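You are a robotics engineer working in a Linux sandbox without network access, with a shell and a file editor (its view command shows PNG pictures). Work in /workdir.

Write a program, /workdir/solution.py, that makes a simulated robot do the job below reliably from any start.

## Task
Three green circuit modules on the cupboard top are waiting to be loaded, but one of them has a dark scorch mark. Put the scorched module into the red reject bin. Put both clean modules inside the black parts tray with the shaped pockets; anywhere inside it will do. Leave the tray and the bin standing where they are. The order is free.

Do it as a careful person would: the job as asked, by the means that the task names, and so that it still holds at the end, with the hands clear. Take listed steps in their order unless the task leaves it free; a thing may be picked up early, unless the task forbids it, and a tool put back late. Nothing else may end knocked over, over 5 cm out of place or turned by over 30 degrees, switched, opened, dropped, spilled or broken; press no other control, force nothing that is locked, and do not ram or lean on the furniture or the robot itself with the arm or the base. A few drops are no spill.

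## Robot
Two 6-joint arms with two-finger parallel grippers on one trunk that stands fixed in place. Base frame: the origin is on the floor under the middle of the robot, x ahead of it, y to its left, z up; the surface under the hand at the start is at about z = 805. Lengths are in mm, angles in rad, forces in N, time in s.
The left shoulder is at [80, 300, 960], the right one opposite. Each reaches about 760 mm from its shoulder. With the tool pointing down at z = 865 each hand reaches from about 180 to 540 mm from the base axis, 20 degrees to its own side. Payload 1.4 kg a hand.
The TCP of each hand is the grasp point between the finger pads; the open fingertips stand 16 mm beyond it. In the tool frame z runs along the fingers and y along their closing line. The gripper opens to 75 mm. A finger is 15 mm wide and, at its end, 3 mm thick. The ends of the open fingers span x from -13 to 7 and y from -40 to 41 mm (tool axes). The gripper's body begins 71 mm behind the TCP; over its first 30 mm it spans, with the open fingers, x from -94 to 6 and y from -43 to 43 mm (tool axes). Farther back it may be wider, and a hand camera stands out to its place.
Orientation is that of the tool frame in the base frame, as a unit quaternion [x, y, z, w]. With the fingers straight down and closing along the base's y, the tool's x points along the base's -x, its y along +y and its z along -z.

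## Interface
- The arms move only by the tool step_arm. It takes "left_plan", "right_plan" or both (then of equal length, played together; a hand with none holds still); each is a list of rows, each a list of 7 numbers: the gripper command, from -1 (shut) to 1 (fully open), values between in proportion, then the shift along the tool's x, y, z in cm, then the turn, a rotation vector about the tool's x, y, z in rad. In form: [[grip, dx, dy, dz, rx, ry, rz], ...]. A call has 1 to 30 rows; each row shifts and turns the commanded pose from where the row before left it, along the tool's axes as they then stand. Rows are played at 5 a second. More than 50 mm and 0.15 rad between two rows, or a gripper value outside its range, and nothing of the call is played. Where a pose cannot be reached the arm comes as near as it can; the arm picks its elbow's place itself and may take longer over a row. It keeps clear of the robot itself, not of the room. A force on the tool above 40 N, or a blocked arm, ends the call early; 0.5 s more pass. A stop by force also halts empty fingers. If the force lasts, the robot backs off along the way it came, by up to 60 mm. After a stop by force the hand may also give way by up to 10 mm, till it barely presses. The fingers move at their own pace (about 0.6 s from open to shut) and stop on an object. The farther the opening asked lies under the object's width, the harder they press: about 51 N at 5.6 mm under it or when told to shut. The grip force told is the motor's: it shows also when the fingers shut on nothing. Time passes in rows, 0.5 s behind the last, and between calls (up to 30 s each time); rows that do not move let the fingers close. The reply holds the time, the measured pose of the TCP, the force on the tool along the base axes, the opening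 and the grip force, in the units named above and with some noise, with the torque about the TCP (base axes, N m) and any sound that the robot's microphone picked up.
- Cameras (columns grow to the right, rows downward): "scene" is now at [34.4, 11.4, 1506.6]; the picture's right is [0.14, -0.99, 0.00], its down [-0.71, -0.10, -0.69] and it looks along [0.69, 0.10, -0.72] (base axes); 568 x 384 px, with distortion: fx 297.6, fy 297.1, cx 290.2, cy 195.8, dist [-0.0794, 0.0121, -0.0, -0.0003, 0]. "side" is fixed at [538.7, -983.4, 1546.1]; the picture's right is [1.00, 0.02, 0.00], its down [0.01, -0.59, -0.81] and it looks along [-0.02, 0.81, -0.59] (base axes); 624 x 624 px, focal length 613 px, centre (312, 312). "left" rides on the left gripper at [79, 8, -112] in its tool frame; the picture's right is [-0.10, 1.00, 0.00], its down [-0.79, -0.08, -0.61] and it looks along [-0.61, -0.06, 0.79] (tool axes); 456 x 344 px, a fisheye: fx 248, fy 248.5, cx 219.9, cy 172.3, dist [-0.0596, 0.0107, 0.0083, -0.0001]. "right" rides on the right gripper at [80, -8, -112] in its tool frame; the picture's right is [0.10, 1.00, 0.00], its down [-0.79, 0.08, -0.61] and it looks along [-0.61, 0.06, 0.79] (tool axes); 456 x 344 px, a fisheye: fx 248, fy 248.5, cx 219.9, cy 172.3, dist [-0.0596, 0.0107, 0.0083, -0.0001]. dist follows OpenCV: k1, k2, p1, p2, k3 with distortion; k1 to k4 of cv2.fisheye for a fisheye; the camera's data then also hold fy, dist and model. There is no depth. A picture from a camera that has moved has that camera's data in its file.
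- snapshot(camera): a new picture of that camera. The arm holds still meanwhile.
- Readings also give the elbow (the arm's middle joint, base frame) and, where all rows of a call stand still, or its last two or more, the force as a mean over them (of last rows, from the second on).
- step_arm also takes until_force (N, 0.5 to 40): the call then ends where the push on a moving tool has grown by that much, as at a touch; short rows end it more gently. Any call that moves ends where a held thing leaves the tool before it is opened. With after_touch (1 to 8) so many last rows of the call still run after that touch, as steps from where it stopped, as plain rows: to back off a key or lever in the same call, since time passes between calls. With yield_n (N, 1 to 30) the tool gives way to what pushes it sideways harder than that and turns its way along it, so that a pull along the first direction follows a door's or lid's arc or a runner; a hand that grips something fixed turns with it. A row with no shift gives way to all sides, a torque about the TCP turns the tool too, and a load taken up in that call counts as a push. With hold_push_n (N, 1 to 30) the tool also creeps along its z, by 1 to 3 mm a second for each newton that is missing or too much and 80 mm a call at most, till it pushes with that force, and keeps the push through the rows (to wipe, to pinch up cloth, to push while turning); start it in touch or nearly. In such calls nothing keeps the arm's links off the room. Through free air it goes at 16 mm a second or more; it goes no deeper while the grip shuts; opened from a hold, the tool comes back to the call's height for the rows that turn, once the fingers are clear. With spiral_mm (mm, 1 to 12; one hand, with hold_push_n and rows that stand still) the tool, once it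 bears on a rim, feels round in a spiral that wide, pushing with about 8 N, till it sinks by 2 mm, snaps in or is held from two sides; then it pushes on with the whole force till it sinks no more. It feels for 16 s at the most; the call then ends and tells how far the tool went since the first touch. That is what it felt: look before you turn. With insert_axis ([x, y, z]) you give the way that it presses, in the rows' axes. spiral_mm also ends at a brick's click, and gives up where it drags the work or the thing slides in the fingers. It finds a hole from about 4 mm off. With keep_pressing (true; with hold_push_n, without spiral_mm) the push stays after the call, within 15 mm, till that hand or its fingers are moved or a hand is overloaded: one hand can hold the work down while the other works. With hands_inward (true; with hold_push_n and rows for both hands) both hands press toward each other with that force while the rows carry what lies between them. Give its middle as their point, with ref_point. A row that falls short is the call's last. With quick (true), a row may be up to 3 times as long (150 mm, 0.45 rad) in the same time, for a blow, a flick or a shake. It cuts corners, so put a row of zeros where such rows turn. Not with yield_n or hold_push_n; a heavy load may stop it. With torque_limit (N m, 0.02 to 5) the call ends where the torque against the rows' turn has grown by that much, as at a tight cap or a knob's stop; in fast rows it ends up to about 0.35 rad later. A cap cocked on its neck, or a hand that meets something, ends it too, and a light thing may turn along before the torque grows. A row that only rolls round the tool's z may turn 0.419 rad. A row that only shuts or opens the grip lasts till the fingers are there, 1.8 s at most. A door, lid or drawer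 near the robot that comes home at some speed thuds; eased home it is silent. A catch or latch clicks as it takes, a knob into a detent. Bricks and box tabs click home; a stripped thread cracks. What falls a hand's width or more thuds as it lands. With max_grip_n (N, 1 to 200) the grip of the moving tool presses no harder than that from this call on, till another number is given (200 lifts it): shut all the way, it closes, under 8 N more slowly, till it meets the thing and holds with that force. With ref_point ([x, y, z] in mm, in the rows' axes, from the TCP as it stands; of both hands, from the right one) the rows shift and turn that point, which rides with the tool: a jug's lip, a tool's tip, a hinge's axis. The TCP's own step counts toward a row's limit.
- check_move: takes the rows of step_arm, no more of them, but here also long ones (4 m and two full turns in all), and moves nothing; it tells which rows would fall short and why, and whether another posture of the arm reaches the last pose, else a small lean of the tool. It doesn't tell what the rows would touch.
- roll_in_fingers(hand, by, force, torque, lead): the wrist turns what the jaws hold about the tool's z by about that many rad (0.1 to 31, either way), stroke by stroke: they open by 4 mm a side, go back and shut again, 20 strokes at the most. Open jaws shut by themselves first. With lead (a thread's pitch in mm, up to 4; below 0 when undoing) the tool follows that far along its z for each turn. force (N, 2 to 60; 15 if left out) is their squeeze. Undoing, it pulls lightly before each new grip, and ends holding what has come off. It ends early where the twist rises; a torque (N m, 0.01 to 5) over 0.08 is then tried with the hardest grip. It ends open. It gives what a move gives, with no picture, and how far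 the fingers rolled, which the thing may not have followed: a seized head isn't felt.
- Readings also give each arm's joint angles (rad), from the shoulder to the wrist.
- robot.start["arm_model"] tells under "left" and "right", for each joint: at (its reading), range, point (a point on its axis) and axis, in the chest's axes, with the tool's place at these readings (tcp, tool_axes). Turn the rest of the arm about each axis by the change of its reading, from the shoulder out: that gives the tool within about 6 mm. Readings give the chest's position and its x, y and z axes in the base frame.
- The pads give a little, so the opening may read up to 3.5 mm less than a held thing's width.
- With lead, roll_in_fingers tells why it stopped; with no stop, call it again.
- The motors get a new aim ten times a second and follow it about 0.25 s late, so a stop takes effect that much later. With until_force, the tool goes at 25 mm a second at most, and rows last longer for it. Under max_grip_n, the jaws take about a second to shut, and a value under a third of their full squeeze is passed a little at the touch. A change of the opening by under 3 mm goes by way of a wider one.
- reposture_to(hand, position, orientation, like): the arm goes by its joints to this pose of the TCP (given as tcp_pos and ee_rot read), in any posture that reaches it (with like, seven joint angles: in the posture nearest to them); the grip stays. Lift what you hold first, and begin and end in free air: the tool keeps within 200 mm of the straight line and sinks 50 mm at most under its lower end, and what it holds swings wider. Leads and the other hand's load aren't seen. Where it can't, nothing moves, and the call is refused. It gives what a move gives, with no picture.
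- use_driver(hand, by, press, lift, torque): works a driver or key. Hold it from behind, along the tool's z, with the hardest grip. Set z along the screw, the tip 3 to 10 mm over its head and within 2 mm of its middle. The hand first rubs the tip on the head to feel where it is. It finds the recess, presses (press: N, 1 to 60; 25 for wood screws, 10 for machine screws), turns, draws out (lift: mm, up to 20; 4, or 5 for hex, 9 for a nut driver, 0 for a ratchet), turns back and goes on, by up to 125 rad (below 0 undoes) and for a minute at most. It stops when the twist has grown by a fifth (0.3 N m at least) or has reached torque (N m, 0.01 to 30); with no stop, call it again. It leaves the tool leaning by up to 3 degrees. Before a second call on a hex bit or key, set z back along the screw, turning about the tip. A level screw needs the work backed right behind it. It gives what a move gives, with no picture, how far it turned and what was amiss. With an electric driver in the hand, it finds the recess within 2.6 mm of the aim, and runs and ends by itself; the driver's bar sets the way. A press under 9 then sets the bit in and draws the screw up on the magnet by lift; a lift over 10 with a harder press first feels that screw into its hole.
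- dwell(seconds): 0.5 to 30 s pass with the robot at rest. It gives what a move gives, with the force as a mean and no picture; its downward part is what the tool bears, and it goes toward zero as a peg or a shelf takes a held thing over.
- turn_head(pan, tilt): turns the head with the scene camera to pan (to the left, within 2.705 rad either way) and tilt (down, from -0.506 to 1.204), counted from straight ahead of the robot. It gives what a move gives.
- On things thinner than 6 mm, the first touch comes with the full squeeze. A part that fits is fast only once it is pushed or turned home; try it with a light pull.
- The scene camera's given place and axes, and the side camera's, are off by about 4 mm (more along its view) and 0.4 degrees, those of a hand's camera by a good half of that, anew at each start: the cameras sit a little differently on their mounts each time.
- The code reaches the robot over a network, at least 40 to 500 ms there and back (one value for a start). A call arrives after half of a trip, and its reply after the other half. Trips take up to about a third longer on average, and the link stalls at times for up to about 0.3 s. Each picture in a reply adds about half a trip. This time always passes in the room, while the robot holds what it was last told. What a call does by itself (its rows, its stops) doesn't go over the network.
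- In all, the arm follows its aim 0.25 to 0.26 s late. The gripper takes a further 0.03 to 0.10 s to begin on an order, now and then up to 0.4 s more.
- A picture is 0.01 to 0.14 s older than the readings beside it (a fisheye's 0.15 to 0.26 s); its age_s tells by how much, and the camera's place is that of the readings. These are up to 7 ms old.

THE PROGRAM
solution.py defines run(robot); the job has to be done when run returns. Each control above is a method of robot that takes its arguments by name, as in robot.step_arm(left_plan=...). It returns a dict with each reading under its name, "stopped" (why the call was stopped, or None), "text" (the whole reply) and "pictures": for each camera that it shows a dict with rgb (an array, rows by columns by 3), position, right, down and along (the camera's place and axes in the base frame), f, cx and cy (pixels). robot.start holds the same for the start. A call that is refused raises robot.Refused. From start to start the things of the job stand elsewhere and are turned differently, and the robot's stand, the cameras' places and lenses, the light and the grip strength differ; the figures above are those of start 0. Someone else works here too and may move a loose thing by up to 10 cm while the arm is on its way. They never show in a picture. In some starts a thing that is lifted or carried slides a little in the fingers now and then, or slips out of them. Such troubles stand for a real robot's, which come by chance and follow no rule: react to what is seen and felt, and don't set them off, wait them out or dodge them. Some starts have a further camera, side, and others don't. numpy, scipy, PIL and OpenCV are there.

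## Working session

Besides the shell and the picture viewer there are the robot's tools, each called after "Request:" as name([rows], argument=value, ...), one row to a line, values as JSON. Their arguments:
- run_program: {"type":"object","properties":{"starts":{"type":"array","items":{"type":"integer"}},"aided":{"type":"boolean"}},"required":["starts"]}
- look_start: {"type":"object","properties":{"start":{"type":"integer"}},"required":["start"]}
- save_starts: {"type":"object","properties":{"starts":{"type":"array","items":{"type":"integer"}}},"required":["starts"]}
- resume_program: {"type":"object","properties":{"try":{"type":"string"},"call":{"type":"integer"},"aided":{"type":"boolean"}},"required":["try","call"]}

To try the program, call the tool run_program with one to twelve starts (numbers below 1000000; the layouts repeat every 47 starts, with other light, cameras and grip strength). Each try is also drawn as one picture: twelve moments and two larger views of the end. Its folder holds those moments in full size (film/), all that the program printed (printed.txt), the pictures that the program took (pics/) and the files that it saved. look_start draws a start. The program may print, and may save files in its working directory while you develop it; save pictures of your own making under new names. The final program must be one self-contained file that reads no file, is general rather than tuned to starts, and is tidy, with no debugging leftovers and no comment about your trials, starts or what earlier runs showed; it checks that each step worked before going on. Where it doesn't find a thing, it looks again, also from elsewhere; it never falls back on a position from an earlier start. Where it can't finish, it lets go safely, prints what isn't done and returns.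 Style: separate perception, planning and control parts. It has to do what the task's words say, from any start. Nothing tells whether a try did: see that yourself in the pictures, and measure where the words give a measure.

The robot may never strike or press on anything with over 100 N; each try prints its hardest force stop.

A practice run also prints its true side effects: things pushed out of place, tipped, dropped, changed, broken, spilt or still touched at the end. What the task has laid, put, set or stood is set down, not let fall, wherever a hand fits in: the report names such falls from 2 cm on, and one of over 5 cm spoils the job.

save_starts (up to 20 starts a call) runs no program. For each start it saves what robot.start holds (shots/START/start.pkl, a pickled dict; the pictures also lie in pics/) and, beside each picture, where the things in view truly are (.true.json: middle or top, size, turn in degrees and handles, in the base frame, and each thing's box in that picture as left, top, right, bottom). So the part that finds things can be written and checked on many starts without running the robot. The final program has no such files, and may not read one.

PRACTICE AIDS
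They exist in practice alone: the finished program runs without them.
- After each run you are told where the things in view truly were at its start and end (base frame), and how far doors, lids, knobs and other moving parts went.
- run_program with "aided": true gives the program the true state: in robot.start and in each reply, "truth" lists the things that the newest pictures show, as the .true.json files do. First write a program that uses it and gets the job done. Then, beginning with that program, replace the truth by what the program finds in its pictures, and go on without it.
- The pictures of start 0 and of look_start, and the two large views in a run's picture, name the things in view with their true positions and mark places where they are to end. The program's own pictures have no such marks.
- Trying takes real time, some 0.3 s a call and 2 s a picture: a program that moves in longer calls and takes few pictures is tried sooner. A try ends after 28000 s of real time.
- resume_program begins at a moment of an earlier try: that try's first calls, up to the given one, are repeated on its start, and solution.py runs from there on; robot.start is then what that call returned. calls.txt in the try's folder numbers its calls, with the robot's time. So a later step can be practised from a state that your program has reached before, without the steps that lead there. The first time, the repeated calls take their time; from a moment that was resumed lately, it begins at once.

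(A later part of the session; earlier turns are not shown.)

```bash
cd /workdir && cat src/a_head.py src/b_shapes.py src/e_control.py
```

```text
"""Sort three circuit modules: the scorched one into the red bin, the clean ones into the tray.

Lengths are in mm and angles in rad. A pose is a 4x4 matrix, in the base frame unless
stated otherwise. The parts of the file: geometry, shapes, perception, planning, control
and the job itself.
"""
from collections import Counter
from contextlib import suppress
from dataclasses import dataclass, replace
from itertools import chain, product

import cv2
import numpy as np
from scipy.optimize import minimize
from scipy.spatial import ConvexHull
from scipy.spatial.transform import Rotation

# ======================================================================================
# Geometry
# ======================================================================================


def pose(rotation, position):
    """Pose, or stack of poses, from rotation matrices and positions."""
    rotation, position = np.asarray(rotation, float), np.asarray(position, float)
    out = np.zeros(np.broadcast_shapes(rotation.shape[:-2], position.shape[:-1]) + (4, 4))
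    out[..., :3, :3], out[..., :3, 3], out[..., 3, 3] = rotation, position, 1
    return out


def about(axis, angle):
    """Rotation matrices about the axis 'x', 'y' or 'z'."""
    i = "xyz".index(axis)
    j, k = (i + 1) % 3, (i + 2) % 3
    out = np.zeros(np.shape(angle) + (3, 3))
    out[..., i, i] = 1
    out[..., j, j] = out[..., k, k] = np.cos(angle)
    out[..., k, j], out[..., j, k] = np.sin(angle), -np.sin(angle)
    return out


def from_vector(vector):
    return Rotation.from_rotvec(vector).as_matrix()


def to_vector(rotation):
    return Rotation.from_matrix(rotation).as_rotvec()


def inverse(frame):
    return np.linalg.inv(frame)


def apply(frame, points):
    """Points given in a frame (or in each of a stack of frames), seen from outside it."""
    origin = frame[:3, 3] if frame.ndim == 2 else frame[..., None, :3, 3]
    return np.asarray(points, float) @ np.swapaxes(frame[..., :3, :3], -1, -2) + origin


def shifted(frame, shift):
    return pose(frame[..., :3, :3], frame[..., :3, 3] + np.asarray(shift, float))


def raised(frame, height):
    return shifted(frame, np.multiply.outer(height, [0, 0, 1]))


def standing(x, y, z, yaw):
    """Level pose."""
    return pose(about("z", yaw), np.stack(np.broadcast_arrays(x, y, z), -1))


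def yaw_of(frame):
    return np.arctan2(frame[..., 1, 0] - frame[..., 0, 1], frame[..., 0, 0] + frame[..., 1, 1])


def gap(a, b):
    """Distance and angle between two poses."""
    step = inverse(a) @ b
    return np.linalg.norm(step[:3, 3]), np.linalg.norm(to_vector(step[:3, :3]))


def line(a, b, step=25.0, turn=0.1):
    """Evenly spaced poses on the straight way from a (left out) to b."""
    distance, angle = gap(a, b)
    count = int(max(1, np.ceil(distance / step), np.ceil(angle / turn)))
    share = np.arange(1, count + 1)[:, None] / count
    spin = from_vector(share * to_vector(b[:3, :3] @ a[:3, :3].T))
    return pose(spin @ a[:3, :3], a[:3, 3] + share * (b[:3, 3] - a[:3, 3]))


def rectangle(x0, x1, y0, y1):
    return np.array([(x0, y0), (x1, y0), (x1, y1), (x0, y1)], float)


def disc(x, y, radius):
    angle = np.linspace(0, 2 * np.pi, 12, endpoint=False)
    return np.stack([x + radius * np.cos(angle), y + radius * np.sin(angle)], -1)


def prism(outline, *heights):
    """Corners of an outline repeated at each of the heights."""
    return np.array([(x, y, z) for z in heights for x, y in outline], float)


def box_corners(box):
    return prism(rectangle(*box[:4]), *box[4:])


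def along_edges(corners, spacing=16.0):
    """Points all round a closed polygon."""
    return np.concatenate([
        np.linspace(a, b, int(np.ceil(np.linalg.norm(b - a) / spacing)), endpoint=False)
        for a, b in zip(corners, np.roll(corners, -1, 0))])


# ======================================================================================
# Shapes. Each thing's frame lies in the middle of its foot; a box is x0, x1, y0, y1, z0, z1.
# ======================================================================================

TABLE_Z = 805.0

# A module is an L-shaped board, too wide for the gripper except at the tab with the connector.
BOARD_TOP = 10.0
BOARD, TAB = (-43, 43, -56, 18, 0, BOARD_TOP), (-43, 11, 18, 56, 0, BOARD_TOP)
CONNECTOR = (-39.5, 7.8, 36.3, 52.7, BOARD_TOP, 29.7)
MODULE_BOXES = (BOARD, TAB, CONNECTOR)
MODULE_POINTS = np.concatenate([along_edges(prism(rectangle(*box[:4]), z))
                                for box in MODULE_BOXES for z in box[4:]])
MODULE_MIDDLE = np.array([-4.0, -3.0, 7.0])
# The two ways it lies on a level surface: on its plain back, or propped on its connector.
FACE_UP, FACE_DOWN = np.eye(4), pose(about("x", np.radians(169)), (0, 0, 22.3))

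TABLE_COLOUR, TRAY_COLOUR = (185, 187, 190), (48, 50, 56)
GREEN, DULL_GREEN, EDGE = (150, 163, 135), (115, 124, 103), (80, 90, 72)
BLACK, GREY, WHITE = (35, 35, 36), (85, 87, 92), (232, 232, 228)
COPPER, GOLD, SINGED, CHARRED = (145, 72, 30), (130, 105, 45), (100, 82, 55), (50, 46, 45)

RESISTOR_ROWS = (((-36, -46.4), (-8.6, -46.4), 7), ((-19.8, -3.8), (-4.5, -3.8), 4),
                 ((22.6, -14.1), (38, -14.1), 4), ((-9.6, -28.2), (-9.6, -38.4), 3),
                 ((14.5, -20.2), (14.5, -30.3), 3), ((14.5, 5.1), (14.5, 0.1), 2))
# Outline, foot height, top height, top colour, side colour; in the order of drawing.
FRONT, BACK = ([(rectangle(*BOARD[:4]), foot, top, EDGE, EDGE),
                (rectangle(*TAB[:4]), foot, top, colour, EDGE),
                (rectangle(*BOARD[:4]), top, top, colour, EDGE)]
               for foot, top, colour in ((0, 10, GREEN), (10, 0, DULL_GREEN)))
BACK = [(rectangle(*CONNECTOR[:4]), 29.7, 10, BLACK, BLACK), *BACK]
SCORCH_MARK = (
    [(disc(x, y, r), 10, 10, SINGED, SINGED)
     for x, y, r in ((-12, -19, 19), (-14, 1, 16), (1, 7, 11), (11, -14, 11))]
    + [(disc(x, y, r), 10, 10, CHARRED, CHARRED)
       for x, y, r in ((-11, -17, 15), (-12, -1, 13), (5, -14, 8))])
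CLEAN_PADS = [(disc(x, y, 4), 10, 10, GOLD, GOLD) for x, y in ((-18.8, -11.8), (9.5, 8.3))]
COMPONENTS = (
    [(disc(x, y, 2.7), 10, 10, GREY, GREY) for x, y in ((-39, -52), (39, -52), (39, 13), (6, 31))]
    + [(disc(x, y, 4), 10, 10, GOLD, GOLD) for x, y in ((-35.3, -10.8), (26.7, -19.7))]
    + [(rectangle(x - 1.3, x + 1.3, y - 0.9, y + 0.9), 10, 10, BLACK, BLACK)
       for first, last, count in RESISTOR_ROWS for x, y in np.linspace(first, last, count)]
    + [(rectangle(-3, 6, -26.7, -17.7), 10, 11, BLACK, BLACK),
       (rectangle(-23, -0.5, 4.5, 20.3), 10, 13, BLACK, BLACK),
       (rectangle(-19, -5, 10, 17), 13, 13, GREY, GREY),
       (rectangle(19.6, 33.6, -3.8, 8.3), 10, 14, WHITE, GREEN),
       (rectangle(18.2, 38.2, -46.8, -24.8), 10, 14.5, GREY, GREY),
       (rectangle(20.4, 36.0, -45.0, -26.6), 14.5, 14.5, WHITE, WHITE),
       (rectangle(22.5, 34.0, -43.0, -33.5), 14.5, 14.5, (150, 150, 148), WHITE),
       (disc(-26.2, -26.2, 10), 10, 14.5, BLACK, BLACK),
       (disc(-26.2, -26.2, 7.6), 15, 15, COPPER, COPPER)]
    + [(disc(x, y, 4.3), 10, 16, GREY, BLACK) for x, y in ((-32, 22.5), (-33, 2.3), (8, -43.5))]
    + [(rectangle(-40, 8.3, 32.5, 36.3), 10, 11, (200, 200, 198), GREY),
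       (rectangle(*CONNECTOR[:4]), *CONNECTOR[4:], WHITE, BLACK),
       (rectangle(-37.2, 5.5, 38.4, 50.6), 29.7, 29.7, (25, 24, 20), BLACK)])
# Bare board inside the scorch mark, and bare board away from it.
MARK_SPOTS = prism([(-13, 0), (-8, -9), (-13, -8), (-3, -11), (5, -13), (-20, 0)], BOARD_TOP)
PLAIN_SPOTS = prism([(25, -9), (34, -9), (20, 13), (-20, -52), (-5, -52), (12, -36)], BOARD_TOP)
INNER_SPOTS = prism([(-30, -43), (30, -43), (30, 5), (-30, 5), (0, -19), (-28, 43), (-4, 43)],
                    BOARD_TOP)

BIN_FLOOR, BIN_RIM = 4.0, 125.0
BIN_WALLS = ((-73, -69, -116, 116, 0, BIN_RIM), (69, 73, -116, 116, 0, BIN_RIM),
             (-73, 73, 107, 116, 0, BIN_RIM), (-73, 73, -116, -110, 0, 69),
             (-73, -62, -116, -110, 0, BIN_RIM), (62, 73, -116, -110, 0, BIN_RIM))
BIN_BOTTOM = (-73, 73, -116, 116, 0, BIN_FLOOR)
BIN_INSIDE = np.array([69.0, 108.0])

# The tray is so nearly square that its walls are given room for either quarter turn.
TRAY_DECK, TRAY_RIM, TRAY_INSIDE, TRAY_OUTSIDE = 66.0, 84.0, 180.0, 208.0
TRAY_BODY = (-200, 200, -190, 190, 0, TRAY_DECK)
TRAY_WALLS = ((-208, -180, -208, 208, 0, TRAY_RIM), (180, 208, -208, 208, 0, TRAY_RIM),
              (-208, 208, -208, -180, 0, TRAY_RIM), (-208, 208, 180, 208, 0, TRAY_RIM))
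TRAY_OUTLINE = np.concatenate([disc(x, y, 22) for x, y in rectangle(-188, 188, -178, 178)])

FULL_OPENING = 75.0
FINGERTIPS, HAND_CAMERA = (0, 0, 16), (80, 0, -112)
CLEAR_SIGHT = np.array([-0.28, 0, 0.96])     # where that camera sees past the fingers
PALM = (-94, 9, -60, 60, -130, -64)
# Cuts through a finger in the tool frame: z, least x, greatest x, thickness.
FINGER_CUTS = ((16, -7, 7, 3), (2, -15, 7, 4), (-12, -23, 7, 6), (-26, -33, 7, 10),
               (-40, -47, 7, 16), (-54, -68, 7, 22), (-68, -92, 7, 24))


def finger_outline(opening, side):
    return np.array([(x, side * (opening / 2 + y), z) for z, x0, x1, thickness in FINGER_CUTS
                     for x in (x0, x1) for y in (0, thickness)])


# ======================================================================================
# Control
# ======================================================================================

SEAT = 7.0     # how far over its grasp the hand is set right before it goes down
LIGHT_SQUEEZE, FULL_SQUEEZE = 5, 200


class Trouble(Exception):
    """A step did not work out."""


def insist(action, *arguments):
    """Do something that can be begun anew from wherever it was stopped, three times at most."""
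    for _ in range(2):
        with suppress(Trouble):
            return action(*arguments)
    return action(*arguments)


class Arm:
    """One arm. Rows are relative to the commanded pose, so that pose is tracked here."""

    def __init__(self, robot, name):
        self.robot, self.name = robot, name
        self.kinematics = Kinematics(1 if name == "left" else -1)
        self.reading = robot.start
        self.command = self.reported
        self.opening = FULL_OPENING
        self.held = None      # pose of the held module in the tool frame
        self.leeway = 28.0    # how far to the side the hand may truly be from its reading

    @property
    def reported(self):
        return pose(Rotation.from_quat(self.reading[f"{self.name}_ee_rot"]).as_matrix(),
                    self.reading[f"{self.name}_tcp_pos"])

    @property
    def tool(self):
        return self.kinematics.to_true(self.reported)

    @property
    def aim(self):
        return self.kinematics.to_true(self.command)

    @property
    def lead(self):
        """How far the commanded pose lies ahead of the tool."""
        return self.command[:3, 3] - self.reported[:3, 3]

    @property
    def width(self):
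        return self.reading[f"{self.name}_width"]

    @property
    def points(self):
        """Points on the hand and on what it holds, in the tool frame."""
        load = [] if self.held is None else [apply(self.held, MODULE_POINTS)]
        return np.concatenate([hand_points(self.opening), *load])

    def hand_solids(self):
        solids = [finger_outline(self.width, side) for side in (-1, 1)] + [box_corners(PALM)]
        return [apply(self.tool, solid) for solid in solids]

    def load_solids(self):
        if self.held is None:
            return []
        return [apply(self.tool @ self.held, box_corners(box)) for box in MODULE_BOXES]

    def solids(self):
        """Convex solids round the whole arm and its load."""
        cube = box_corners((-1, 1) * 3)
        palm, stalk, camera = apply(self.tool, [(-44, 0, -115), (0, 0, -112), (88, 0, -124)])
        shoulder, elbow, wrist = self.kinematics.skeleton(self.tool)
        links = ((shoulder, elbow, 45), (elbow, wrist, 42), (wrist, palm, 38), (stalk, camera, 20))
        return ([np.r_[a + size * cube, b + size * cube] for a, b, size in links]
                + self.hand_solids() + self.load_solids())

    def look(self):
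        """A picture from the hand's camera once the arm is at rest, with the hand masked out."""
        self.reading = self.robot.dwell(seconds=0.5)
        view = View(self.robot.snapshot(camera=self.name)["pictures"][self.name])
        view.pose = self.tool @ inverse(self.reported) @ view.pose
        view.hide(self.hand_solids(), 5)
        return view

    def follow(self, path, **options):
        """Play the poses as rows; it is trouble if the arm stops on the way."""
        commands = self.kinematics.to_reported(self.kinematics.nearest(np.asarray(path)))
        commands = np.concatenate([line(a, b, 45, 0.14)
                                   for a, b in zip([self.command, *commands], commands)])
        grip = 2 * self.opening / FULL_OPENING - 1
        for first in range(0, len(commands), 30):
            batch = np.array([self.command, *commands[first:first + 30]])
            steps = inverse(batch[:-1]) @ batch[1:]
            rows = np.c_[np.full(len(steps), grip), steps[:, :3, 3] / 10,
                         to_vector(steps[:, :3, :3])].tolist()
            try:
                self.reading = self.robot.step_arm(**{f"{self.name}_plan": rows}, **options)
            except self.robot.Refused as refusal:
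                raise Trouble(f"a move of the {self.name} arm was refused: {refusal}") from None
            self.command = batch[-1]
            if self.reading["stopped"]:
                way = np.concatenate([line(a, b, 1, 0.01) for a, b in zip(batch, batch[1:])])
                self.command = min(way, key=lambda at: np.dot(gap(at, self.reported), (1, 50)))
                if "now the measured one" in self.reading["stopped"]:
                    self.command = self.reported
                raise Trouble(f"the {self.name} arm stopped: {self.reading['stopped']}")

    def set_opening(self, opening, squeeze=FULL_SQUEEZE):
        self.opening = opening
        self.follow([self.aim] * 2, max_grip_n=squeeze)

    def travel(self, goal, terrain):
        self.follow(plan_route(self.kinematics, self.aim, goal, self.points, terrain))

    def above(self, tool, height):
        return self.kinematics.ascent(tool, height, self.points)[-1]

    def lift(self, height):
        self.follow(self.kinematics.ascent(self.aim, height, self.points)[1:])

    def settle(self, target):
        """Go straight to the target, and make up for what the soft joints fall short."""
        if gap(self.tool, target)[0] > 8:
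            self.follow(line(self.aim, shifted(target, (0.6 * self.lead).clip(-5, 5)), 12))
        for _ in range(3):
            short = target[:3, 3] - self.tool[:3, 3]
            if np.linalg.norm(short) < 2 or gap(self.aim, target)[0] > 14:
                break
            self.follow([shifted(self.aim, 0.8 * short.clip(-8, 8))])

    def lower(self, target, height):
        """Come down on the target from that height, and go on till something bears the hand.

        Returns how far over the target the hand was held up.
        """
        path = np.r_[self.kinematics.ascent(target, height, self.points, 6)[::-1],
                     self.kinematics.ascent(target, -60, self.points, 6)[1:]]
        done, levels, lead = 0, {0: self.tool[2, 3]}, self.lead * [1, 1, 0] / 2
        while done < len(path) - 1:
            rows = 4 if self.tool[2, 3] - target[2, 3] > 25 and self.lead[2] > -12 else 2
            self.follow(shifted(path[done + 1:done + 1 + rows], lead))
            done += rows
            levels[done] = self.tool[2, 3]
            earlier = max((row for row in levels if row <= done - 4), default=None)
            stalled = earlier is not None and levels[earlier] - levels[done] < 7
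            if self.lead[2] < (-5 if stalled else -18):
                break
            lead = ((lead + self.lead * [1, 1, 0]) / 2).clip(-7, 7)
        if self.lead[2] < -14:     # ease off to a light push
            self.follow([raised(self.aim, -self.lead[2] - 12)])
        return min(levels.values()) - target[2, 3]

    def park(self, terrain):
        """Go to the rest pose, clear of the cupboard and of the head's view."""
        rest = self.kinematics.rest_pose()
        if gap(self.aim, rest)[0] < 1:
            return
        self.travel(rest, terrain)
        self.command = self.kinematics.to_reported(rest)
        with suppress(self.robot.Refused):
            self.reading = self.robot.reposture_to(
                hand=self.name, position=self.command[:3, 3].tolist(),
                orientation=Rotation.from_matrix(self.command[:3, :3]).as_quat().tolist(),
                like=list(self.reading[f"{self.name}_joint angles"]))


def sight(arm, module, search=False):
    """Find a module with the hand's camera.

    One that lies flat on the cupboard top has a well known pose, and so shows where the hand
    truly is. Of any other it is the pose that is corrected.
    """
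    seen = find_again(arm.look(), module, search)
    tool = module.pose @ inverse(seen.pose) @ arm.tool
    expected, leeway = (arm.reported, arm.leeway) if search else (arm.tool, 14)
    aside, angle = np.linalg.norm((tool - expected)[:2, 3]), gap(expected, tool)[1]
    if seen.match < FAIR_MATCH or module.on_table and (aside > leeway or angle > 0.26):
        arm.leeway += 4
        raise Trouble("the module is not where it was seen")
    if module.on_table:
        arm.kinematics.calibrate(arm.reported, tool)
    else:
        module.pose = seen.pose


def check_hold(arm, module, grasp):
    """See how the module sits in the fingers. Returns how far it has slid."""
    seen = find_in_fingers(arm.look(), arm.tool, arm.held, module.scorched)
    if abs(arm.width - grasp.width) > 2.5 or seen.match < FAINT_MATCH:
        raise Trouble("the module is not in the fingers as it should be")
    before, arm.held = arm.held, inverse(arm.tool) @ seen.pose
    return np.abs(apply(before, MODULE_POINTS) - apply(arm.held, MODULE_POINTS)).max()


def pick(arm, module, grasp, scene):
    def upward():
        return module.pose[:3, 2] * (-1 if module.face_down else 1)

    def target(height=0):
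        """The tool's pose at a height over where it is set right, square to the board."""
        over = shifted(module.pose @ grasp.tool, (SEAT + height) * upward())
        return arm.above(raised(over, -height), height)

    arm.opening = grasp.opening
    arm.travel(target(55), scene.terrain())
    sight(arm, module, search=True)
    if arm.kinematics.reserve(target()) < 0:
        raise Trouble("the module is out of reach for this grasp")
    arm.follow(line(arm.aim, target(22), 12))
    sight(arm, module)
    arm.settle(target())
    sight(arm, module)
    if gap(arm.tool, target())[0] > 3:
        arm.settle(target())
    if gap(arm.tool, target())[0] > 8:
        raise Trouble("the fingers did not get round the module")

    # Nearly shut, the fingers go down till their tips stand on the board.
    arm.set_opening(grasp.width + 6)
    sink = SEAT + (8 if module.on_table else 2)
    arm.follow(line(arm.aim, shifted(arm.aim, -sink * upward()), 4))
    arm.set_opening(0)
    if arm.width > grasp.width + 2.5:     # a tip has gone past the board's edge
        arm.set_opening(grasp.opening)
        arm.lift(30 + sink)
        arm.settle(target(2))
        arm.set_opening(0)
    if abs(arm.width - grasp.width) > 2.5:
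        raise Trouble("the fingers did not shut on the module as planned")
    arm.held = inverse(grasp.tool)
    aside = sidestep(module.pose, scene.terrain(without=module))
    arm.follow(line(arm.aim, raised(shifted(arm.aim, aside), sink + 12), 10))
    arm.lift(28)
    check_hold(arm, module, grasp)
    if apply(arm.held @ grasp.tool, FINGERTIPS)[2] - FINGERTIPS[2] > 10:
        raise Trouble("the module hangs too far out of the fingers")


def release(arm, opening, height):
    """Open the fingers, draw them off the module along their length, and rise."""
    if arm.held is not None:     # in a slack grip, the module first settles on what bears it
        with suppress(Trouble):
            arm.set_opening(arm.opening, LIGHT_SQUEEZE)
    arm.set_opening(opening)
    arm.held = None
    back = raised(arm.tool, 10)
    with suppress(Trouble):     # the next way is planned from wherever the empty hand has stopped
        arm.follow([back, *line(back, back @ pose(np.eye(3), [0, 0, -16]), 8)])
        arm.lift(height)


def let_go(arm, module, grasp, scene):
    """Give up a transfer. A module that is still in the fingers is set down where it was."""
    if arm.held is not None:
        arm.set_opening(0)
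        if arm.width > 8:
            target = module.pose @ inverse(arm.held)
            arm.travel(arm.above(target, 35), scene.terrain(without=module))
            arm.lower(target, 35)
    release(arm, grasp.opening, 40)


def slide(arm, step, scene):
    target = step.module.pose @ step.tool
    arm.opening = 0
    arm.travel(arm.above(target, 50), scene.terrain())
    if step.module.on_table:
        sight(arm, step.module, search=True)
    arm.settle(arm.above(target, 6))
    arm.follow(line(arm.aim, raised(arm.aim, -step.press), 6))
    pull = step.shift * (1 + 25 / np.linalg.norm(step.shift))
    arm.follow(line(arm.aim, shifted(arm.aim, pull), 8))
    arm.lift(step.press + 45)
```

```bash
cd /workdir && cat src/d_planning.py | head -330
```

```text
# ======================================================================================
# Planning
# ======================================================================================


class Kinematics:
    """Closed-form kinematics of one arm: swing, shoulder, elbow, wrist pitch, wrist yaw, roll.

    The tool truly lies off the pose that the motors report: turned by skew, moved by shift.
    """

    UPPER_ARM, FOREARM, CROOK = 264.0, np.hypot(60, 245), np.arctan2(60, 245)
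    WRIST_TO_TCP = np.array([44.0, 0.0, 166.3])
    LOW = np.array([-2.2, -1.2, 0.0, -1.51, -1.3, -2.03])
    HIGH = np.array([2.2, 1.95, 2.75, 1.51, 1.3, 2.03])
    STRETCH = 514.0

    def __init__(self, side):
        self.side = side
        self.foot = np.array([60.0, 300.0 * side, 960.0])
        self.skew, self.shift = np.eye(4), np.zeros(3)

    def to_true(self, reported):
        return shifted(reported @ self.skew, self.shift)

    def to_reported(self, tool):
        return shifted(tool, -self.shift) @ inverse(self.skew)

    def calibrate(self, reported, true):
        self.skew = pose(reported[:3, :3].T @ true[:3, :3], np.zeros(3))
        self.shift = true[:3, 3] - reported[:3, 3]

    def tool(self, joints):
        swing, shoulder, elbow, pitch, yaw, roll = np.moveaxis(np.asarray(joints, float), -1, 0)
        return self.to_true(
            pose(about("z", swing), self.foot) @ pose(about("y", shoulder), [20, 0, 0])
            @ pose(about("y", elbow), [0, 0, 264]) @ pose(about("y", pitch), [-60, 0, 245])
            @ pose(about("x", yaw) @ about("z", roll), [0, 0, 74])
            @ pose(np.eye(3), self.WRIST_TO_TCP))

    def solve(self, tool):
        """Joint angles for tool poses, and the reserve to the arm's limits (roughly in mm)."""
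        tool = self.to_reported(tool)
        axes = tool[..., :3, :3]
        wrist = tool[..., :3, 3] - axes @ self.WRIST_TO_TCP - self.foot
        swing = np.arctan2(wrist[..., 1], wrist[..., 0])
        axes = about("z", -swing) @ axes
        slope = np.arctan2(axes[..., 0, 2], axes[..., 2, 2]) % (2 * np.pi)
        axes = about("y", -slope) @ axes
        yaw = np.arctan2(-axes[..., 1, 2], axes[..., 2, 2])
        roll = np.arctan2(-axes[..., 0, 1], axes[..., 0, 0])
        out = np.hypot(wrist[..., 0], wrist[..., 1]) - 20 - 74 * np.sin(slope)
        up = wrist[..., 2] - 74 * np.cos(slope)
        span, a, b = np.hypot(out, up), self.UPPER_ARM, self.FOREARM
        held = np.minimum(span, self.STRETCH)
        bend = np.arccos(np.clip((held ** 2 - a ** 2 - b ** 2) / (2 * a * b), -1, 1))
        shoulder = np.arctan2(out, up) - np.arctan2(b * np.sin(bend), a + b * np.cos(bend))
        elbow = bend + self.CROOK
        joints = np.stack([swing, shoulder, elbow, slope - shoulder - elbow, yaw, roll], -1)
        room = np.minimum(joints - self.LOW, self.HIGH - joints).min(-1)
        return np.clip(joints, self.LOW, self.HIGH), np.minimum(self.STRETCH - span, 100 * room)

    def joints(self, tool):
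        return self.solve(tool)[0]

    def reserve(self, tool):
        return self.solve(tool)[1]

    def nearest(self, tool):
        """The poses themselves where they are in reach, else close ones that are."""
        return self.tool(self.joints(tool))

    def bearing(self, points):
        return np.arctan2(points[..., 1] - self.foot[1], points[..., 0] - self.foot[0])

    def distance(self, points):
        return np.linalg.norm(points[..., :2] - self.foot[:2], axis=-1)

    def rest_pose(self):
        return self.tool([1.0 * self.side, -0.2, 1.65, 1.3, 0, 0])

    def skeleton(self, tool):
        """Places of the shoulder, the elbow and the wrist."""
        swing, shoulder, elbow = self.joints(tool)[:3]
        links = [[20, 0, 0], about("y", shoulder) @ [0, 0, 264],
                 about("y", shoulder + elbow) @ [-60, 0, 245]]
        return apply(pose(about("z", swing), self.foot), np.cumsum(links, 0))

    def ascent(self, tool, height, points, step=15.0):
        """Poses from the tool's upward, with the lowest of its points rising plumb.

        The hand tips outward about that point as far as it must to stay in reach.
        """
        placed = apply(tool, points)
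        pivot = pose(about("z", self.joints(tool)[0]), placed[placed[:, 2].argmin()])
        tips = pose(about("y", -np.arange(0, 0.9, 0.01)), np.zeros(3))
        heights = np.linspace(0, height, int(np.ceil(abs(height) / step)) + 1)
        options = raised((pivot @ tips @ inverse(pivot) @ tool)[None], heights[:, None])
        reserve = np.minimum(self.reserve(options), min(3, self.reserve(tool) - 1e-6))
        return options[np.arange(len(heights)), reserve.argmax(1)]


def hand_points(opening):
    """Points on the fingers, and with some room to spare on the body, wrist and camera."""
    rings = [cut[[0, 1, 3, 2]] for side in (-1, 1)
             for cut in finger_outline(opening, side).reshape(-1, 4, 3)]
    rings += [prism(rectangle(-98, 8, -50, 50), z) for z in (-68, -84, -100)]
    wrist = [prism(disc(-44, 0, radius), z)
             for z, radius in ((-120, 38), (-140, 38), (-160, 38), (-190, 50), (-240, 55))]
    stalk = [prism([(x, -12), (x, 12)], -112) for x in range(0, 70, 16)]
    camera = [prism(disc(88, 0, radius) * [1, 1.25], -124 + z)
              for z, radius in ((-26, 11), (-11, 26), (11, 26), (26, 11))]
    return np.concatenate([along_edges(ring) for ring in rings] + wrist + stalk + camera)


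class Terrain:
    """Height map of what stands on the cupboard, widened by a range of safety margins."""

    CELL, CORNER, CELLS = 2.0, np.array([0.0, -900.0]), (550, 900)
    WIDEST = 30

    def __init__(self, things):
        solids = [apply(frame, box_corners(box)) for frame, boxes in things for box in boxes]
        plan = np.zeros(self.CELLS[::-1], np.uint8)
        for corners in sorted(solids, key=lambda solid: solid[:, 2].max()):
            fill(plan, (corners[:, :2] - self.CORNER) / self.CELL, corners[:, 2].max() - TABLE_Z)
        self.heights = np.array([
            cv2.dilate(plan, cv2.getStructuringElement(cv2.MORPH_ELLIPSE, (size, size)))
            for size in range(1, self.WIDEST + 2, 2)])

    def headroom(self, frames, points, margin):
        """How far the points of each frame can sink while keeping the margin to the sides."""
        placed = apply(frames, points)
        x, y = (((placed[..., i] - self.CORNER[i]) / self.CELL + 0.5).astype(int)
                .clip(0, self.CELLS[i] - 1) for i in (0, 1))
        layer = np.round(np.asarray(margin) / self.CELL).astype(int)[..., None]
        return (placed[..., 2] - self.heights[layer, y, x]).min(-1) - TABLE_Z


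@dataclass
class Scene:
    bin: np.ndarray
    tray: np.ndarray
    waiting: list        # modules that are not yet where they belong
    loaded: list         # modules in the tray
    ground: np.ndarray   # points known to lie on the cupboard top

    def terrain(self, without=None):
        modules = [(module.pose, MODULE_BOXES) for module in self.waiting + self.loaded
                   if module is not without]
        return Terrain([(self.bin, (BIN_BOTTOM, *BIN_WALLS)),
                        (self.tray, (TRAY_BODY, *TRAY_WALLS)), *modules])

    def inland(self, points):
        """How far the points lie inside the part of the cupboard top that is known."""
        sides = ConvexHull(self.ground[:, :2]).equations
        return -(points[..., :2] @ sides[:, :2].T + sides[:, 2]).max(-1)


def make_scene(bin_pose, tray, modules, earlier):
    """The scene as it has been seen. What an earlier one knew of the cupboard top is kept."""
    loaded = [module for module in modules if not module.scorched
              and within(tray, TRAY_INSIDE + 12, apply(module.pose, MODULE_POINTS)).all()]
    waiting = [module for module in modules if module not in loaded]
    ground = [apply(bin_pose, box_corners(BIN_BOTTOM)), apply(tray, 0.8 * box_corners(TRAY_BODY))]
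    ground += [apply(module.pose, MODULE_POINTS) for module in waiting if module.on_table]
    ground += [earlier.ground] if earlier else []
    return Scene(bin_pose, tray, waiting, loaded, np.concatenate(ground))


def pointing(azimuth, lean, roll):
    """Tool axes that lean from straight down toward the azimuth."""
    return about("z", azimuth) @ about("y", np.pi - lean) @ about("z", roll)


@dataclass(eq=False)
class Grasp:
    tool: np.ndarray     # pose of the tool in the module's frame
    width: float         # of what the fingers hold
    cost: float
    risk: float          # further cost of carrying the module high in it

    def __post_init__(self):
        self.opening = min(self.width + 30, FULL_OPENING)     # to come with
        self.parting = self.width + 13                        # to leave with
        self.points = hand_points(self.opening)
        self.face_down = bool(self.tool[2, 2] > 0)


def make_grasps():
    """Grips of the connector's flanks or ends, and of the tab from behind, leaning variously.

    The flanks hold best, since the module's weight can't twist them out of the fingers.
    Held at its very edge, a module reaches deepest into the bin.
    """
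    leans = np.radians([-25, -12, 0, 12, 24, 34, 42])
    # Side of the board, quarter turns, place of the fingertips, leans, width, cost, risk.
    kinds = ((1, (0, 2), (-13, 44.5, 11.5), leans, 15.6, 0, 0),
             (1, (2,), (-23, 44.5, 11.5), leans[:4], 15.6, 5, 0),
             (1, (2,), (-31, 44.5, 11.5), leans[:4], 15.6, 11, 0),
             (1, (1, 3), (-16, 44.5, 11.5), leans, 45.5, 8, 45),
             (1, (1,), (-16, 49, 11.5), leans[1:3], 45.5, 20, 45),
             (-1, (1, 3), (-16, 43, 17), leans[1:], 53.4, 0, 0),
             (-1, (1,), (-16, 50, 17), leans[1:3], 53.4, 10, 0))
    grasps = []
    for side, quarters, tips, angles, width, cost, risk in kinds:
        for quarter, lean in product(quarters, angles):
            axes = np.diag([side, 1, side]) @ pointing(quarter * np.pi / 2, lean, 0)
            position = np.array(tips) - 16 * axes[:, 2] + [0, 0, 6 * side * abs(np.sin(lean))]
            position[:2] += 4 * axes[:2, 2]
            grasps.append(Grasp(pose(axes, position), width, cost + 24 * lean ** 2, risk))
    return grasps


GRASPS = make_grasps()
CLEARANCE = 34.0
DETOUR_COST = 22.0


def access_cost(kinematics, grasp, frames, terrain):
    """Cost of having the hand at a grasp on a module at each of the poses (inf: it can't)."""
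    tools = frames @ grasp.tool
    reserve = np.minimum(kinematics.reserve(tools), kinematics.reserve(raised(tools, 25)) + 4)
    cost = np.where(reserve > 6, 0.6 * (22 - reserve).clip(0), np.inf)
    close = np.flatnonzero(np.isfinite(cost))
    for margin, penalty in ((22, 3), (14, 10), (8, np.inf)):
        close = close[terrain.headroom(tools[close], grasp.points, margin) < -1]
        cost[close] += penalty
    return cost


def evolve(cost_of, low, high, rounds, seed=0):
    """Differential evolution toward the least cost within bounds: (cost, values)."""
    random, size = np.random.default_rng(seed), 24 + 3 * rounds
    values = random.uniform(low, high, (150 * rounds, len(low)))
    values = values[np.argsort(cost_of(values))[:size]]
    cost = cost_of(values)
    for _ in range(30 + 2 * rounds):
        leaders = values[np.argsort(cost)[random.integers(size // 5, size=size)]]
        a, b = values[random.integers(size, size=(2, size))]
        steps = random.uniform(0.3, 0.9, (size, 1)) * (leaders - values + a - b)
        young = np.clip(values + steps, low, high)
        young_cost = cost_of(young)
        better = young_cost < cost
        values[better], cost[better] = young[better], young_cost[better]
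    return cost.min(), values[cost.argmin()]


def place_in_bin(kinematics, grasp, held, scene, terrain, effort=1):
    """Cost and tool pose for setting the module on the bin's floor, as flat as reach allows.

    Above all, the module must reach the floor before the hand comes down on the rim. Stood on
    edge, it must not be likely to lean out over the low front wall.
    """
    load, middle = apply(held, MODULE_POINTS), apply(held, MODULE_MIDDLE)
    hand, floor = hand_points(grasp.parting), TABLE_Z + BIN_FLOOR

    def tools_for(values):
        x, y, azimuth, lean, roll = values.T[:5]
        spot = apply(scene.bin, np.stack([x, y, np.zeros(len(x))], -1))
        axes = pointing(kinematics.bearing(spot) + azimuth, lean, roll)
        tools = pose(axes, spot - axes @ middle)
        return raised(tools, floor - apply(tools, load)[..., 2].min(-1))

    def cost_of(values):
        tools, margin = tools_for(values), values[:, 5]
        spare = terrain.headroom(tools, hand, 8)
        overlap = ((-terrain.headroom(tools, load, margin)).clip(0)
                   + (-6 - terrain.headroom(tools, hand, margin)).clip(0))
        topple = apply(tools, middle[None])[:, 0, 2] - MODULE_MIDDLE[2] - floor
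        sideways = (np.abs(tools[:, 2, 1]) - 0.45).clip(0)
        face = (inverse(scene.bin) @ tools @ held)[:, :3, 2]
        frontward = np.max([face[:, 1] * np.sign(face[:, 2] + doubt) for doubt in (-0.2, 0.2)], 0)
        overhang = (topple * (1 + frontward) - values[:, 1] - BIN_INSIDE[1]).clip(0)
        return (0.8 * (13 - spare).clip(0) ** 1.7 + 4 * overlap + 220 * sideways
                + 0.4 * topple + 0.6 * (topple - 42).clip(0) + 0.7 * overhang
                + 0.2 * (22 - margin) ** 2 + 8 * (3 - kinematics.reserve(tools)).clip(0))

    low, high = (-55, -95, -0.8, -0.1, -2, 8), (55, 95, 0.8, 1.5, 2, 22)
    cost, values = min((evolve(cost_of, low, high, 8, seed) for seed in range(effort)),
                       key=lambda result: result[0])
    return (cost if cost < 200 else np.inf), tools_for(values[None])[0]


def place_in_tray(kinematics, grasp, held, scene, terrain, effort=1):
    """Cost and tool pose for laying the module on the tray's deck, with room for one beside it.

    Askew to the pockets, it bridges them and lies flat. Only where the reach is short is it
    tipped outward and set down edge first.
    """
    x, y, yaw, tip = np.random.default_rng(0).uniform(
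        (-125, -115, -np.pi, -0.8), (125, 115, np.pi, 0.4), (1500 * effort, 4)).T
    local = standing(x, y, TRAY_DECK, yaw) @ (FACE_DOWN if grasp.face_down else FACE_UP)
    inset = (TRAY_INSIDE - np.abs(apply(local, MODULE_POINTS)[..., :2]).max(1)).min(-1)
    frames = scene.tray @ local
    fits = (inset > 20) & (terrain.headroom(frames, MODULE_POINTS, 18) > -1)
    if not fits.any():
        return np.inf, None
    frames, yaw, tip, inset = frames[fits], yaw[fits], tip[fits].clip(0), inset[fits]
    spots = frames[:, :3, 3]
    distance, bearing = kinematics.distance(spots), kinematics.bearing(spots)
    aside = distance * np.abs(bearing - kinematics.bearing(scene.tray[:3, 3]))
    cost = (0.4 * (45 - inset).clip(0) + 8 * np.cos(2 * yaw) ** 2 + 0.01 * distance
            + 0.1 * (70 - aside).clip(0) + 35 * (tip > 0) + 60 * tip
            + 6 * (terrain.headroom(frames, MODULE_POINTS, 30) < -1))
    outward = about("z", bearing) @ about("y", -tip) @ about("z", -bearing)
    frames, hold = pose(outward @ frames[:, :3, :3], spots), replace(grasp, tool=inverse(held))
    frames = raised(frames, TABLE_Z + TRAY_DECK - apply(frames, MODULE_POINTS)[..., 2].min(-1))
    cost += access_cost(kinematics, hold, frames, terrain)
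    return cost.min(), frames[cost.argmin()] @ hold.tool


@dataclass
class Transfer:
    """Pick a module up and put it in its container, or (with a stage) back on the cupboard."""
    cost: float
    module: Module
    hand: str
    grasp: Grasp
    stage: np.ndarray

    @property
    def method(self):
        return self.hand, self.grasp

    @property
    def into_bin(self):
        return self.module.scorched and self.stage is None
```

```bash
cd /workdir && cat src/d_planning.py | tail -n +331; cat src/f_job.py; cat build.sh
```

```text
@dataclass
class Slide:
    """Draw a module over the cupboard top, with the fingertips hooked behind it or on top of it."""
    cost: float
    module: Module
    hand: str
    hooked: bool
    tool: np.ndarray     # in the module's frame
    shift: np.ndarray
    press: float         # how far under the touch the hand aims

    @property
    def method(self):
        return self.hand, self.hooked


def placer_for(module):
    return place_in_bin if module.scorched else place_in_tray


class Planner:
    """Finds the next step for one module.

    For each hand and grasp it knows the cost of the rest of the way: straight to the container,
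    or by one or two stages, where the module is set down to be gripped anew or by the other hand.
    """

    HEADINGS = about("z", np.radians(np.arange(0, 360, 15)))[..., 0]
    SHIFTS = np.multiply.outer([50, 80, 110, 140, 170], HEADINGS)

    def __init__(self, arms, scene, module, setbacks):
        self.arms, self.scene, self.module, self.setbacks = arms, scene, module, setbacks
        self.terrain = scene.terrain(without=module)
        self.holds = [(hand, grasp) for hand, grasp in product(arms, GRASPS)
                      if grasp.face_down == module.face_down]
        direct = np.array([grasp.risk + placer_for(module)(
            arms[hand], grasp, inverse(grasp.tool), scene, self.terrain)[0]
            for hand, grasp in self.holds])
        gripping = np.array([hold[1].cost + 9 * setbacks[hold] ** 2 for hold in self.holds])
        stages = self.free_stages()
        access = self.access(shifted(stages, (12, 0, 0)))     # with some reach to spare
        detour = DETOUR_COST + 0.02 * np.linalg.norm(stages[:, :3, 3] - module.pose[:3, 3], axis=1)
        self.onward = gripping + direct
        for _ in range(2):
            options = np.c_[direct, access + detour + (access + self.onward[:, None]).min(0)]
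            self.onward = gripping + options.min(1)
        self.stages = [stages[choice - 1] if choice else None for choice in options.argmin(1)]

    def free_stages(self):
        low, high = self.scene.ground.min(0), self.scene.ground.max(0)
        x, y, yaw = np.random.default_rng(0).uniform(
            (*low[:2], -np.pi), (min(high[0], 620), high[1], np.pi), (5000, 3)).T
        stages = standing(x, y, TABLE_Z, yaw) @ (FACE_DOWN if self.module.face_down else FACE_UP)
        stages = stages[self.scene.inland(stages[:, :3, 3]) > 45]
        return stages[self.terrain.headroom(stages, MODULE_POINTS, 24) > -1][:500]

    def access(self, frames):
        return np.array([access_cost(self.arms[hand], grasp, frames, self.terrain)
                         for hand, grasp in self.holds])

    def costs_from(self, frames):
        """The cost of the whole way, for each hand and grasp and from each of the poses."""
        return self.access(frames) + self.onward[:, None]

    def transfer(self):
        costs = self.costs_from(self.module.pose[None])[:, 0]
        best = costs.argmin()
        return Transfer(costs[best], self.module, *self.holds[best], self.stages[best])

    def slide(self):
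        """The best way to draw a module that can't be gripped to where there is reach and room."""
        start, shifts = self.module.pose, self.SHIFTS.reshape(-1, 3)
        ends = start[:3, 3] + shifts
        prospects = np.mean([self.costs_from(pose(about("z", turn) @ start[:3, :3], ends))
                             .min(0).clip(0, 200) for turn in (-0.8, -0.3, 0, 0.3, 0.8)], 0)
        away = np.min([kinematics.distance(ends) for kinematics in self.arms.values()], 0)
        costs = 0.3 * prospects + 0.1 * (away - 520).clip(0) + 0.05 * np.linalg.norm(shifts, axis=1)
        if self.module.steep:     # it is to tip over, best onto its back, and needs room for that
            lengths = np.linalg.norm(shifts, axis=1)
            faceward = shifts @ start[:3, 2] / lengths
            costs += np.where(lengths > 60, 15 * faceward + 80 * (1 - np.abs(faceward)), np.inf)
        costs[self.scene.inland(ends) < 55] = np.inf
        for share, margin in ((0.2, 0), (0.4, 8), (0.6, 14), (0.8, 18), (1.0, 22)):
            on_the_way = shifted(start, share * shifts + (0, 0, 6))
            costs[self.terrain.headroom(on_the_way, MODULE_POINTS, margin) < 0] = np.inf
        for tolerance in (12, 40):
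            good = np.where(costs < costs.min() + tolerance, costs, np.inf)
            best = min((self.slide_by(hand, hooked, good.reshape(self.SHIFTS.shape[:2]))
                        for hand, hooked in product(self.arms, {True, self.module.steep})),
                       key=lambda slide: slide.cost)
            if np.isfinite(best.cost):
                break
        return best

    def slide_by(self, hand, hooked, shift_costs):
        kinematics, frame, points = self.arms[hand], self.module.pose, hand_points(0)
        tips, body = points[points[:, 2] > 15], points[points[:, 2] < -60]
        relief = Terrain([(frame, MODULE_BOXES if hooked else [CONNECTOR])])
        middle, failures = apply(frame, MODULE_MIDDLE), self.setbacks[hand, hooked]
        if self.module.steep and failures < 2:
            middle[2], firmness = middle[2] + 14 - 15 * failures, 0
        else:
            middle[2] = TABLE_Z + 2 if hooked else middle[2] + 6
            firmness = (0.04 if hooked else 0.07) + 0.02 * min(failures, 2)

        def moves_for(values):
            choice = tuple(values[:, :2].T.round().astype(int))
            behind, aside, azimuth, lean, roll = values[:, 2:].T
            ahead = self.HEADINGS[choice[1]]
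            across = np.cross(ahead, (0, 0, 1))
            axes = pointing(kinematics.bearing(middle) + azimuth, lean, roll)
            lowest = np.einsum("nij,nj->ni", axes, tips[(axes[:, 2] @ tips.T).argmin(1)])
            tools = pose(axes, middle - behind[:, None] * ahead + aside[:, None] * across - lowest)
            if not hooked:
                fouled = (-relief.headroom(tools, points, 10)).clip(0)
                return tools, choice, fouled
            faults = (-relief.headroom(tools, tips, 10)).clip(0)
            tools = raised(tools, (-relief.headroom(tools, points, 6)).clip(0))
            for offset in (-8, 8):
                catching = shifted(tools, 30 * ahead + offset * across)
                faults += (5 + relief.headroom(catching, [FINGERTIPS], 0)).clip(0)
            return tools, choice, faults

        def cost_of(values):
            tools, choice, faults = moves_for(values)
            behind, aside, azimuth, lean = values[:, 2:6].T
            way = shifted(tools, np.multiply.outer(np.linspace(0, 1, 5), self.SHIFTS[choice]))
            reserve = kinematics.reserve(way).min(0)
            faults += (6 - reserve).clip(0)
            faults += (-self.terrain.headroom(way, points, 14).min(0)).clip(0)
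            room = self.terrain.headroom(way, body, 20).min(0)
            return (1000 * (faults > 0) + 10 * faults + shift_costs[choice]
                    + 0.6 * (25 - reserve).clip(0) + 0.5 * (35 - room).clip(0, 35)
                    + 0.3 * np.hypot(aside, 0 if hooked else behind) + 15 * lean + 5 * azimuth ** 2)

        least, most, wide = (25, 95, 40) if hooked else (-20, 20, 18)
        cost, values = evolve(cost_of, (-0.4, -0.4, least, -wide, -0.7, 0, -1.9),
                              (4.4, 23.4, most, wide, 0.7, 1.15, 1.9), 20)
        tools, choice, _ = moves_for(values[None])
        cost = cost + 30 * failures + (0 if hooked else 25) if cost < 1000 else np.inf
        return Slide(cost, self.module, hand, hooked, inverse(frame) @ tools[0],
                     self.SHIFTS[choice][0], firmness * kinematics.distance(middle))


def plan_step(arms, scene, setbacks, fumbled):
    """The next thing to do. Fallen modules come first, then the near ones.

    A fallen module is first drawn into the open if it stands on edge, or if the hand has just
    fumbled with it.
    """
    planners = []
    for module in sorted(scene.waiting, key=lambda module: (module.on_table, module.pose[0, 3])):
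        planners.append(Planner(arms, scene, module, setbacks))
        ways = [Planner.slide] if module.steep or fumbled and not module.on_table else []
        for way in (*ways, Planner.transfer):
            step = way(planners[-1])
            if np.isfinite(step.cost):
                return step
    return next((step for step in map(Planner.slide, planners) if np.isfinite(step.cost)), None)


def plan_lookout(kinematics, spot, terrain):
    """Cost and tool pose for looking down on a spot with the hand's camera."""
    points = hand_points(FULL_OPENING)

    def cost_of(joints):
        tools = kinematics.tool(joints)
        ray = spot - apply(tools, [HAND_CAMERA])[:, 0]
        ray /= np.linalg.norm(ray, axis=1, keepdims=True)
        aside = np.arccos(np.einsum("ni,ni->n", ray, tools[:, :3, :3] @ CLEAR_SIGHT))
        beyond = kinematics.distance(apply(tools, points)).max(-1) - kinematics.distance(spot)
        return (300 * (aside - 0.2).clip(0) + 100 * np.arccos(-ray[:, 2]) + beyond.clip(0)
                + 3 * (70 - terrain.headroom(tools, points, 30)).clip(0)
                + (TABLE_Z + 170 - tools[:, 2, 3]).clip(0))

    side = kinematics.bearing(spot)
    cost, joints = evolve(cost_of, (side - 0.4, 0, 0.6, -1.3, -1.1, -1.9),
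                          (side + 0.4, 1.3, 2.0, 1.3, 1.1, 1.9), 10)
    return cost, kinematics.tool(joints)


def sidestep(frame, terrain):
    """A small shift that takes a module out from under a rim before it is lifted."""
    shifts = np.concatenate([prism(disc(0, 0, radius), 0) for radius in (0, 8, 16)])
    frames = shifted(frame, shifts)
    room = sum(terrain.headroom(frames, MODULE_POINTS, margin) > -1 for margin in range(0, 12, 2))
    return shifts[room.argmax()]


def entry_height(kinematics, tool, points, terrain, least):
    """From how high the points must come down to a tool pose, past the walls round it."""
    for height in np.arange(least, 200, 10):
        if terrain.headroom(kinematics.ascent(tool, height, points)[-1], points, 30) > CLEARANCE:
            break
    return height


def plan_route(kinematics, start, goal, points, terrain):
    """The lowest way up, across and down that keeps the points well clear of everything."""
    lifts = (0, 25, 50, 80, 110, 145, 190)
    ups, downs = ({lift: kinematics.ascent(end, lift, points) for lift in lifts}
                  for end in (start, goal))
    best = (-np.inf, None)
    for up, down in sorted(product(lifts, lifts), key=lambda pair: np.hypot(*pair)):
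        a, b = kinematics.joints(ups[up][-1]), kinematics.joints(downs[down][-1])
        across = kinematics.tool(np.linspace(a, b, 40))
        room = terrain.headroom(across, points, 24).min()
        if room > best[0]:
            rows = max(np.abs(b - a).max() / 0.09, gap(across[0], across[-1])[0] / 25)
            across = kinematics.tool(np.linspace(a, b, int(rows) + 2))
            best = (room, np.concatenate([ups[up][1:], across[1:], downs[down][::-1][1:]]))
        if room > CLEARANCE:
            break
    return best[1]


# ======================================================================================
# The job
# ======================================================================================


class Job:
    """Look at the whole scene, do the one step that it calls for, and look again."""

    GAZES = ((0.0, 0.9), (-0.35, 0.85), (0.35, 0.85), (0.0, 1.1))
    LOOKOUTS = prism([(620, 130), (620, 430), (620, -130), (620, -430)], TABLE_Z)
    MOST_STEPS = 24

    def __init__(self, robot):
        self.robot = robot
        self.arms = {name: Arm(robot, name) for name in ("left", "right")}
        self.scene = None
        self.bin_used = False         # whether a module has been seen in the bin
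        self.setbacks = Counter()     # failures by hand and method
        self.fumbled = False          # whether the last step failed to fetch a fallen module

    def look(self, camera="scene"):
        view = View(self.robot.snapshot(camera=camera)["pictures"][camera])
        view.hide([solid for arm in self.arms.values() for solid in arm.solids()], 2)
        return view

    def head_views(self):
        for pan, tilt in self.GAZES:
            self.robot.turn_head(pan=pan, tilt=tilt)
            yield self.look()

    def view_from_above(self, spot):
        """A picture of a spot from the hand's camera that can best be held over it."""
        terrain = self.scene.terrain()
        _, tool, arm = min(((*plan_lookout(arm.kinematics, spot, terrain), arm)
                            for arm in self.arms.values()), key=lambda option: option[0])
        self.park(but=arm)
        arm.opening = FULL_OPENING
        arm.travel(tool, terrain)
        return arm.look()

    def further_views(self):
        yield self.view_from_above(self.scene.bin[:3, 3])
        self.park()
        yield from self.head_views()
        if "side" in self.robot.start["pictures"]:
            yield self.look("side")
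        yield from map(self.view_from_above, self.LOOKOUTS)

    def find_containers(self):
        """The poses of the bin and the tray, and the picture that shows them."""
        for view in self.head_views():
            shapes = bin_in(view), tray_in(view)
            frames = [shape.find() for shape in shapes]
            if all(shape.overlap(frame) > 0.7 for shape, frame in zip(shapes, frames)):
                return *frames, view
        raise Trouble("the bin and the tray are not both to be seen")

    def survey(self, handled=None):
        """Look, from as many places as it takes, till all three modules are accounted for."""
        self.park()
        bin_pose, tray, first = self.find_containers()
        earlier = self.scene.waiting + self.scene.loaded if self.scene else []
        found, untouched = [], [module for module in earlier if module is not handled]
        for view in chain([first], self.further_views()):
            self.bin_used |= bin_holds_module(view, bin_pose)
            found = find_modules(view, tray, found, 3 - self.bin_used)
            self.bin_used &= len(found) < 3
            self.scene = make_scene(bin_pose, tray, label(found, untouched, handled), self.scene)
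            if len(found) + self.bin_used == 3:
                break
        self.park()

    def track_containers(self):
        """Whether the bin or the tray has been moved; the scene is brought up to date."""
        view, scene = next(self.head_views()), self.scene
        before = [scene.bin, scene.tray]
        scene.bin, scene.tray = bin_in(view).track(scene.bin), tray_in(view).track(scene.tray)
        return not np.array_equal(before, [scene.bin, scene.tray])

    def carry(self, arm, step):
        """Bring the held module over its place. Returns the tool's target and height over it."""
        for _ in range(4):
            terrain = self.scene.terrain(without=step.module)
            if step.stage is None:
                cost, target = placer_for(step.module)(arm.kinematics, step.grasp, arm.held,
                                                       self.scene, terrain, effort=10)
                if not np.isfinite(cost):
                    raise Trouble("there is no way to set the module down as it is held")
            else:
                target = step.stage @ inverse(arm.held)
            height = entry_height(arm.kinematics, target, arm.points, terrain,
                                  BIN_RIM + 10 if step.into_bin else 35)
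            arm.travel(arm.above(target, height), terrain)
            moved = self.track_containers()
            if check_hold(arm, step.module, step.grasp) < 6 and not moved:
                return target, height
        raise Trouble("the module keeps shifting in the fingers")

    def transfer(self, arm, step):
        pick(arm, step.module, step.grasp, self.scene)
        target, height = self.carry(arm, step)
        if arm.lower(target, height) > 30:
            arm.lift(height)
            raise Trouble("something is in the way of the module")
        release(arm, step.grasp.parting, height + 10)
        if step.into_bin:
            view = self.view_from_above(self.scene.bin[:3, 3])
            self.bin_used = bin_holds_module(view, self.scene.bin)

    def attempt(self, step):
        """Do a step and look at the outcome. A method that fails is less readily chosen again."""
        arm, failed = self.arms[step.hand], False
        try:
            if isinstance(step, Slide):
                slide(arm, step, self.scene)
            else:
                self.transfer(arm, step)
        except Trouble as trouble:
            print(f"Looking again: {trouble}.")
            failed = True
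            if isinstance(step, Slide):
                insist(arm.lift, 60)
            else:
                insist(let_go, arm, step.module, step.grasp, self.scene)
        self.survey(step.module)
        unmoved = any(np.dot(gap(module.pose, step.module.pose), (1, 50)) < 20
                      for module in self.scene.waiting)
        self.setbacks[step.method] += failed or unmoved
        self.fumbled = failed and isinstance(step, Transfer) and not step.module.on_table

    def park(self, but=None):
        terrain = self.scene.terrain() if self.scene else Terrain([])
        for arm in self.arms.values():
            if arm is not but:
                insist(arm.park, terrain)

    def work(self):
        for arm in self.arms.values():
            insist(arm.lift, max(TABLE_Z + BIN_RIM + 70 - arm.tool[2, 3], 10))
        self.survey()
        for _ in range(self.MOST_STEPS):
            step = plan_step({name: arm.kinematics for name, arm in self.arms.items()},
                             self.scene, self.setbacks, self.fumbled)
            if step is None:
                break
            self.attempt(step)

    def left_undone(self):
        waiting, loaded = (self.scene.waiting, self.scene.loaded) if self.scene else ([], [])
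        undone = []
        if not self.bin_used or any(module.scorched for module in waiting):
            undone.append("the scorched module is not seen in the reject bin")
        if len(loaded) < 2:
            undone.append(f"{len(loaded)} of the 2 clean modules seen in the tray")
        return undone


def run(robot):
    job = Job(robot)
    try:
        job.work()
    except Trouble as trouble:
        print(f"Stopped: {trouble}.")
        with suppress(Trouble):
            job.park()
    undone = job.left_undone()
    print(f"Not done: {'; '.join(undone)}." if undone else "All three modules are sorted.")
#!/bin/sh
cd /workdir
if [ "$1" = dev ]; then cat src/*.py dev/tail.py > solution.py; else cat src/*.py > solution.py; fi
python3 -c "import ast;ast.parse(open('solution.py').read())"
```

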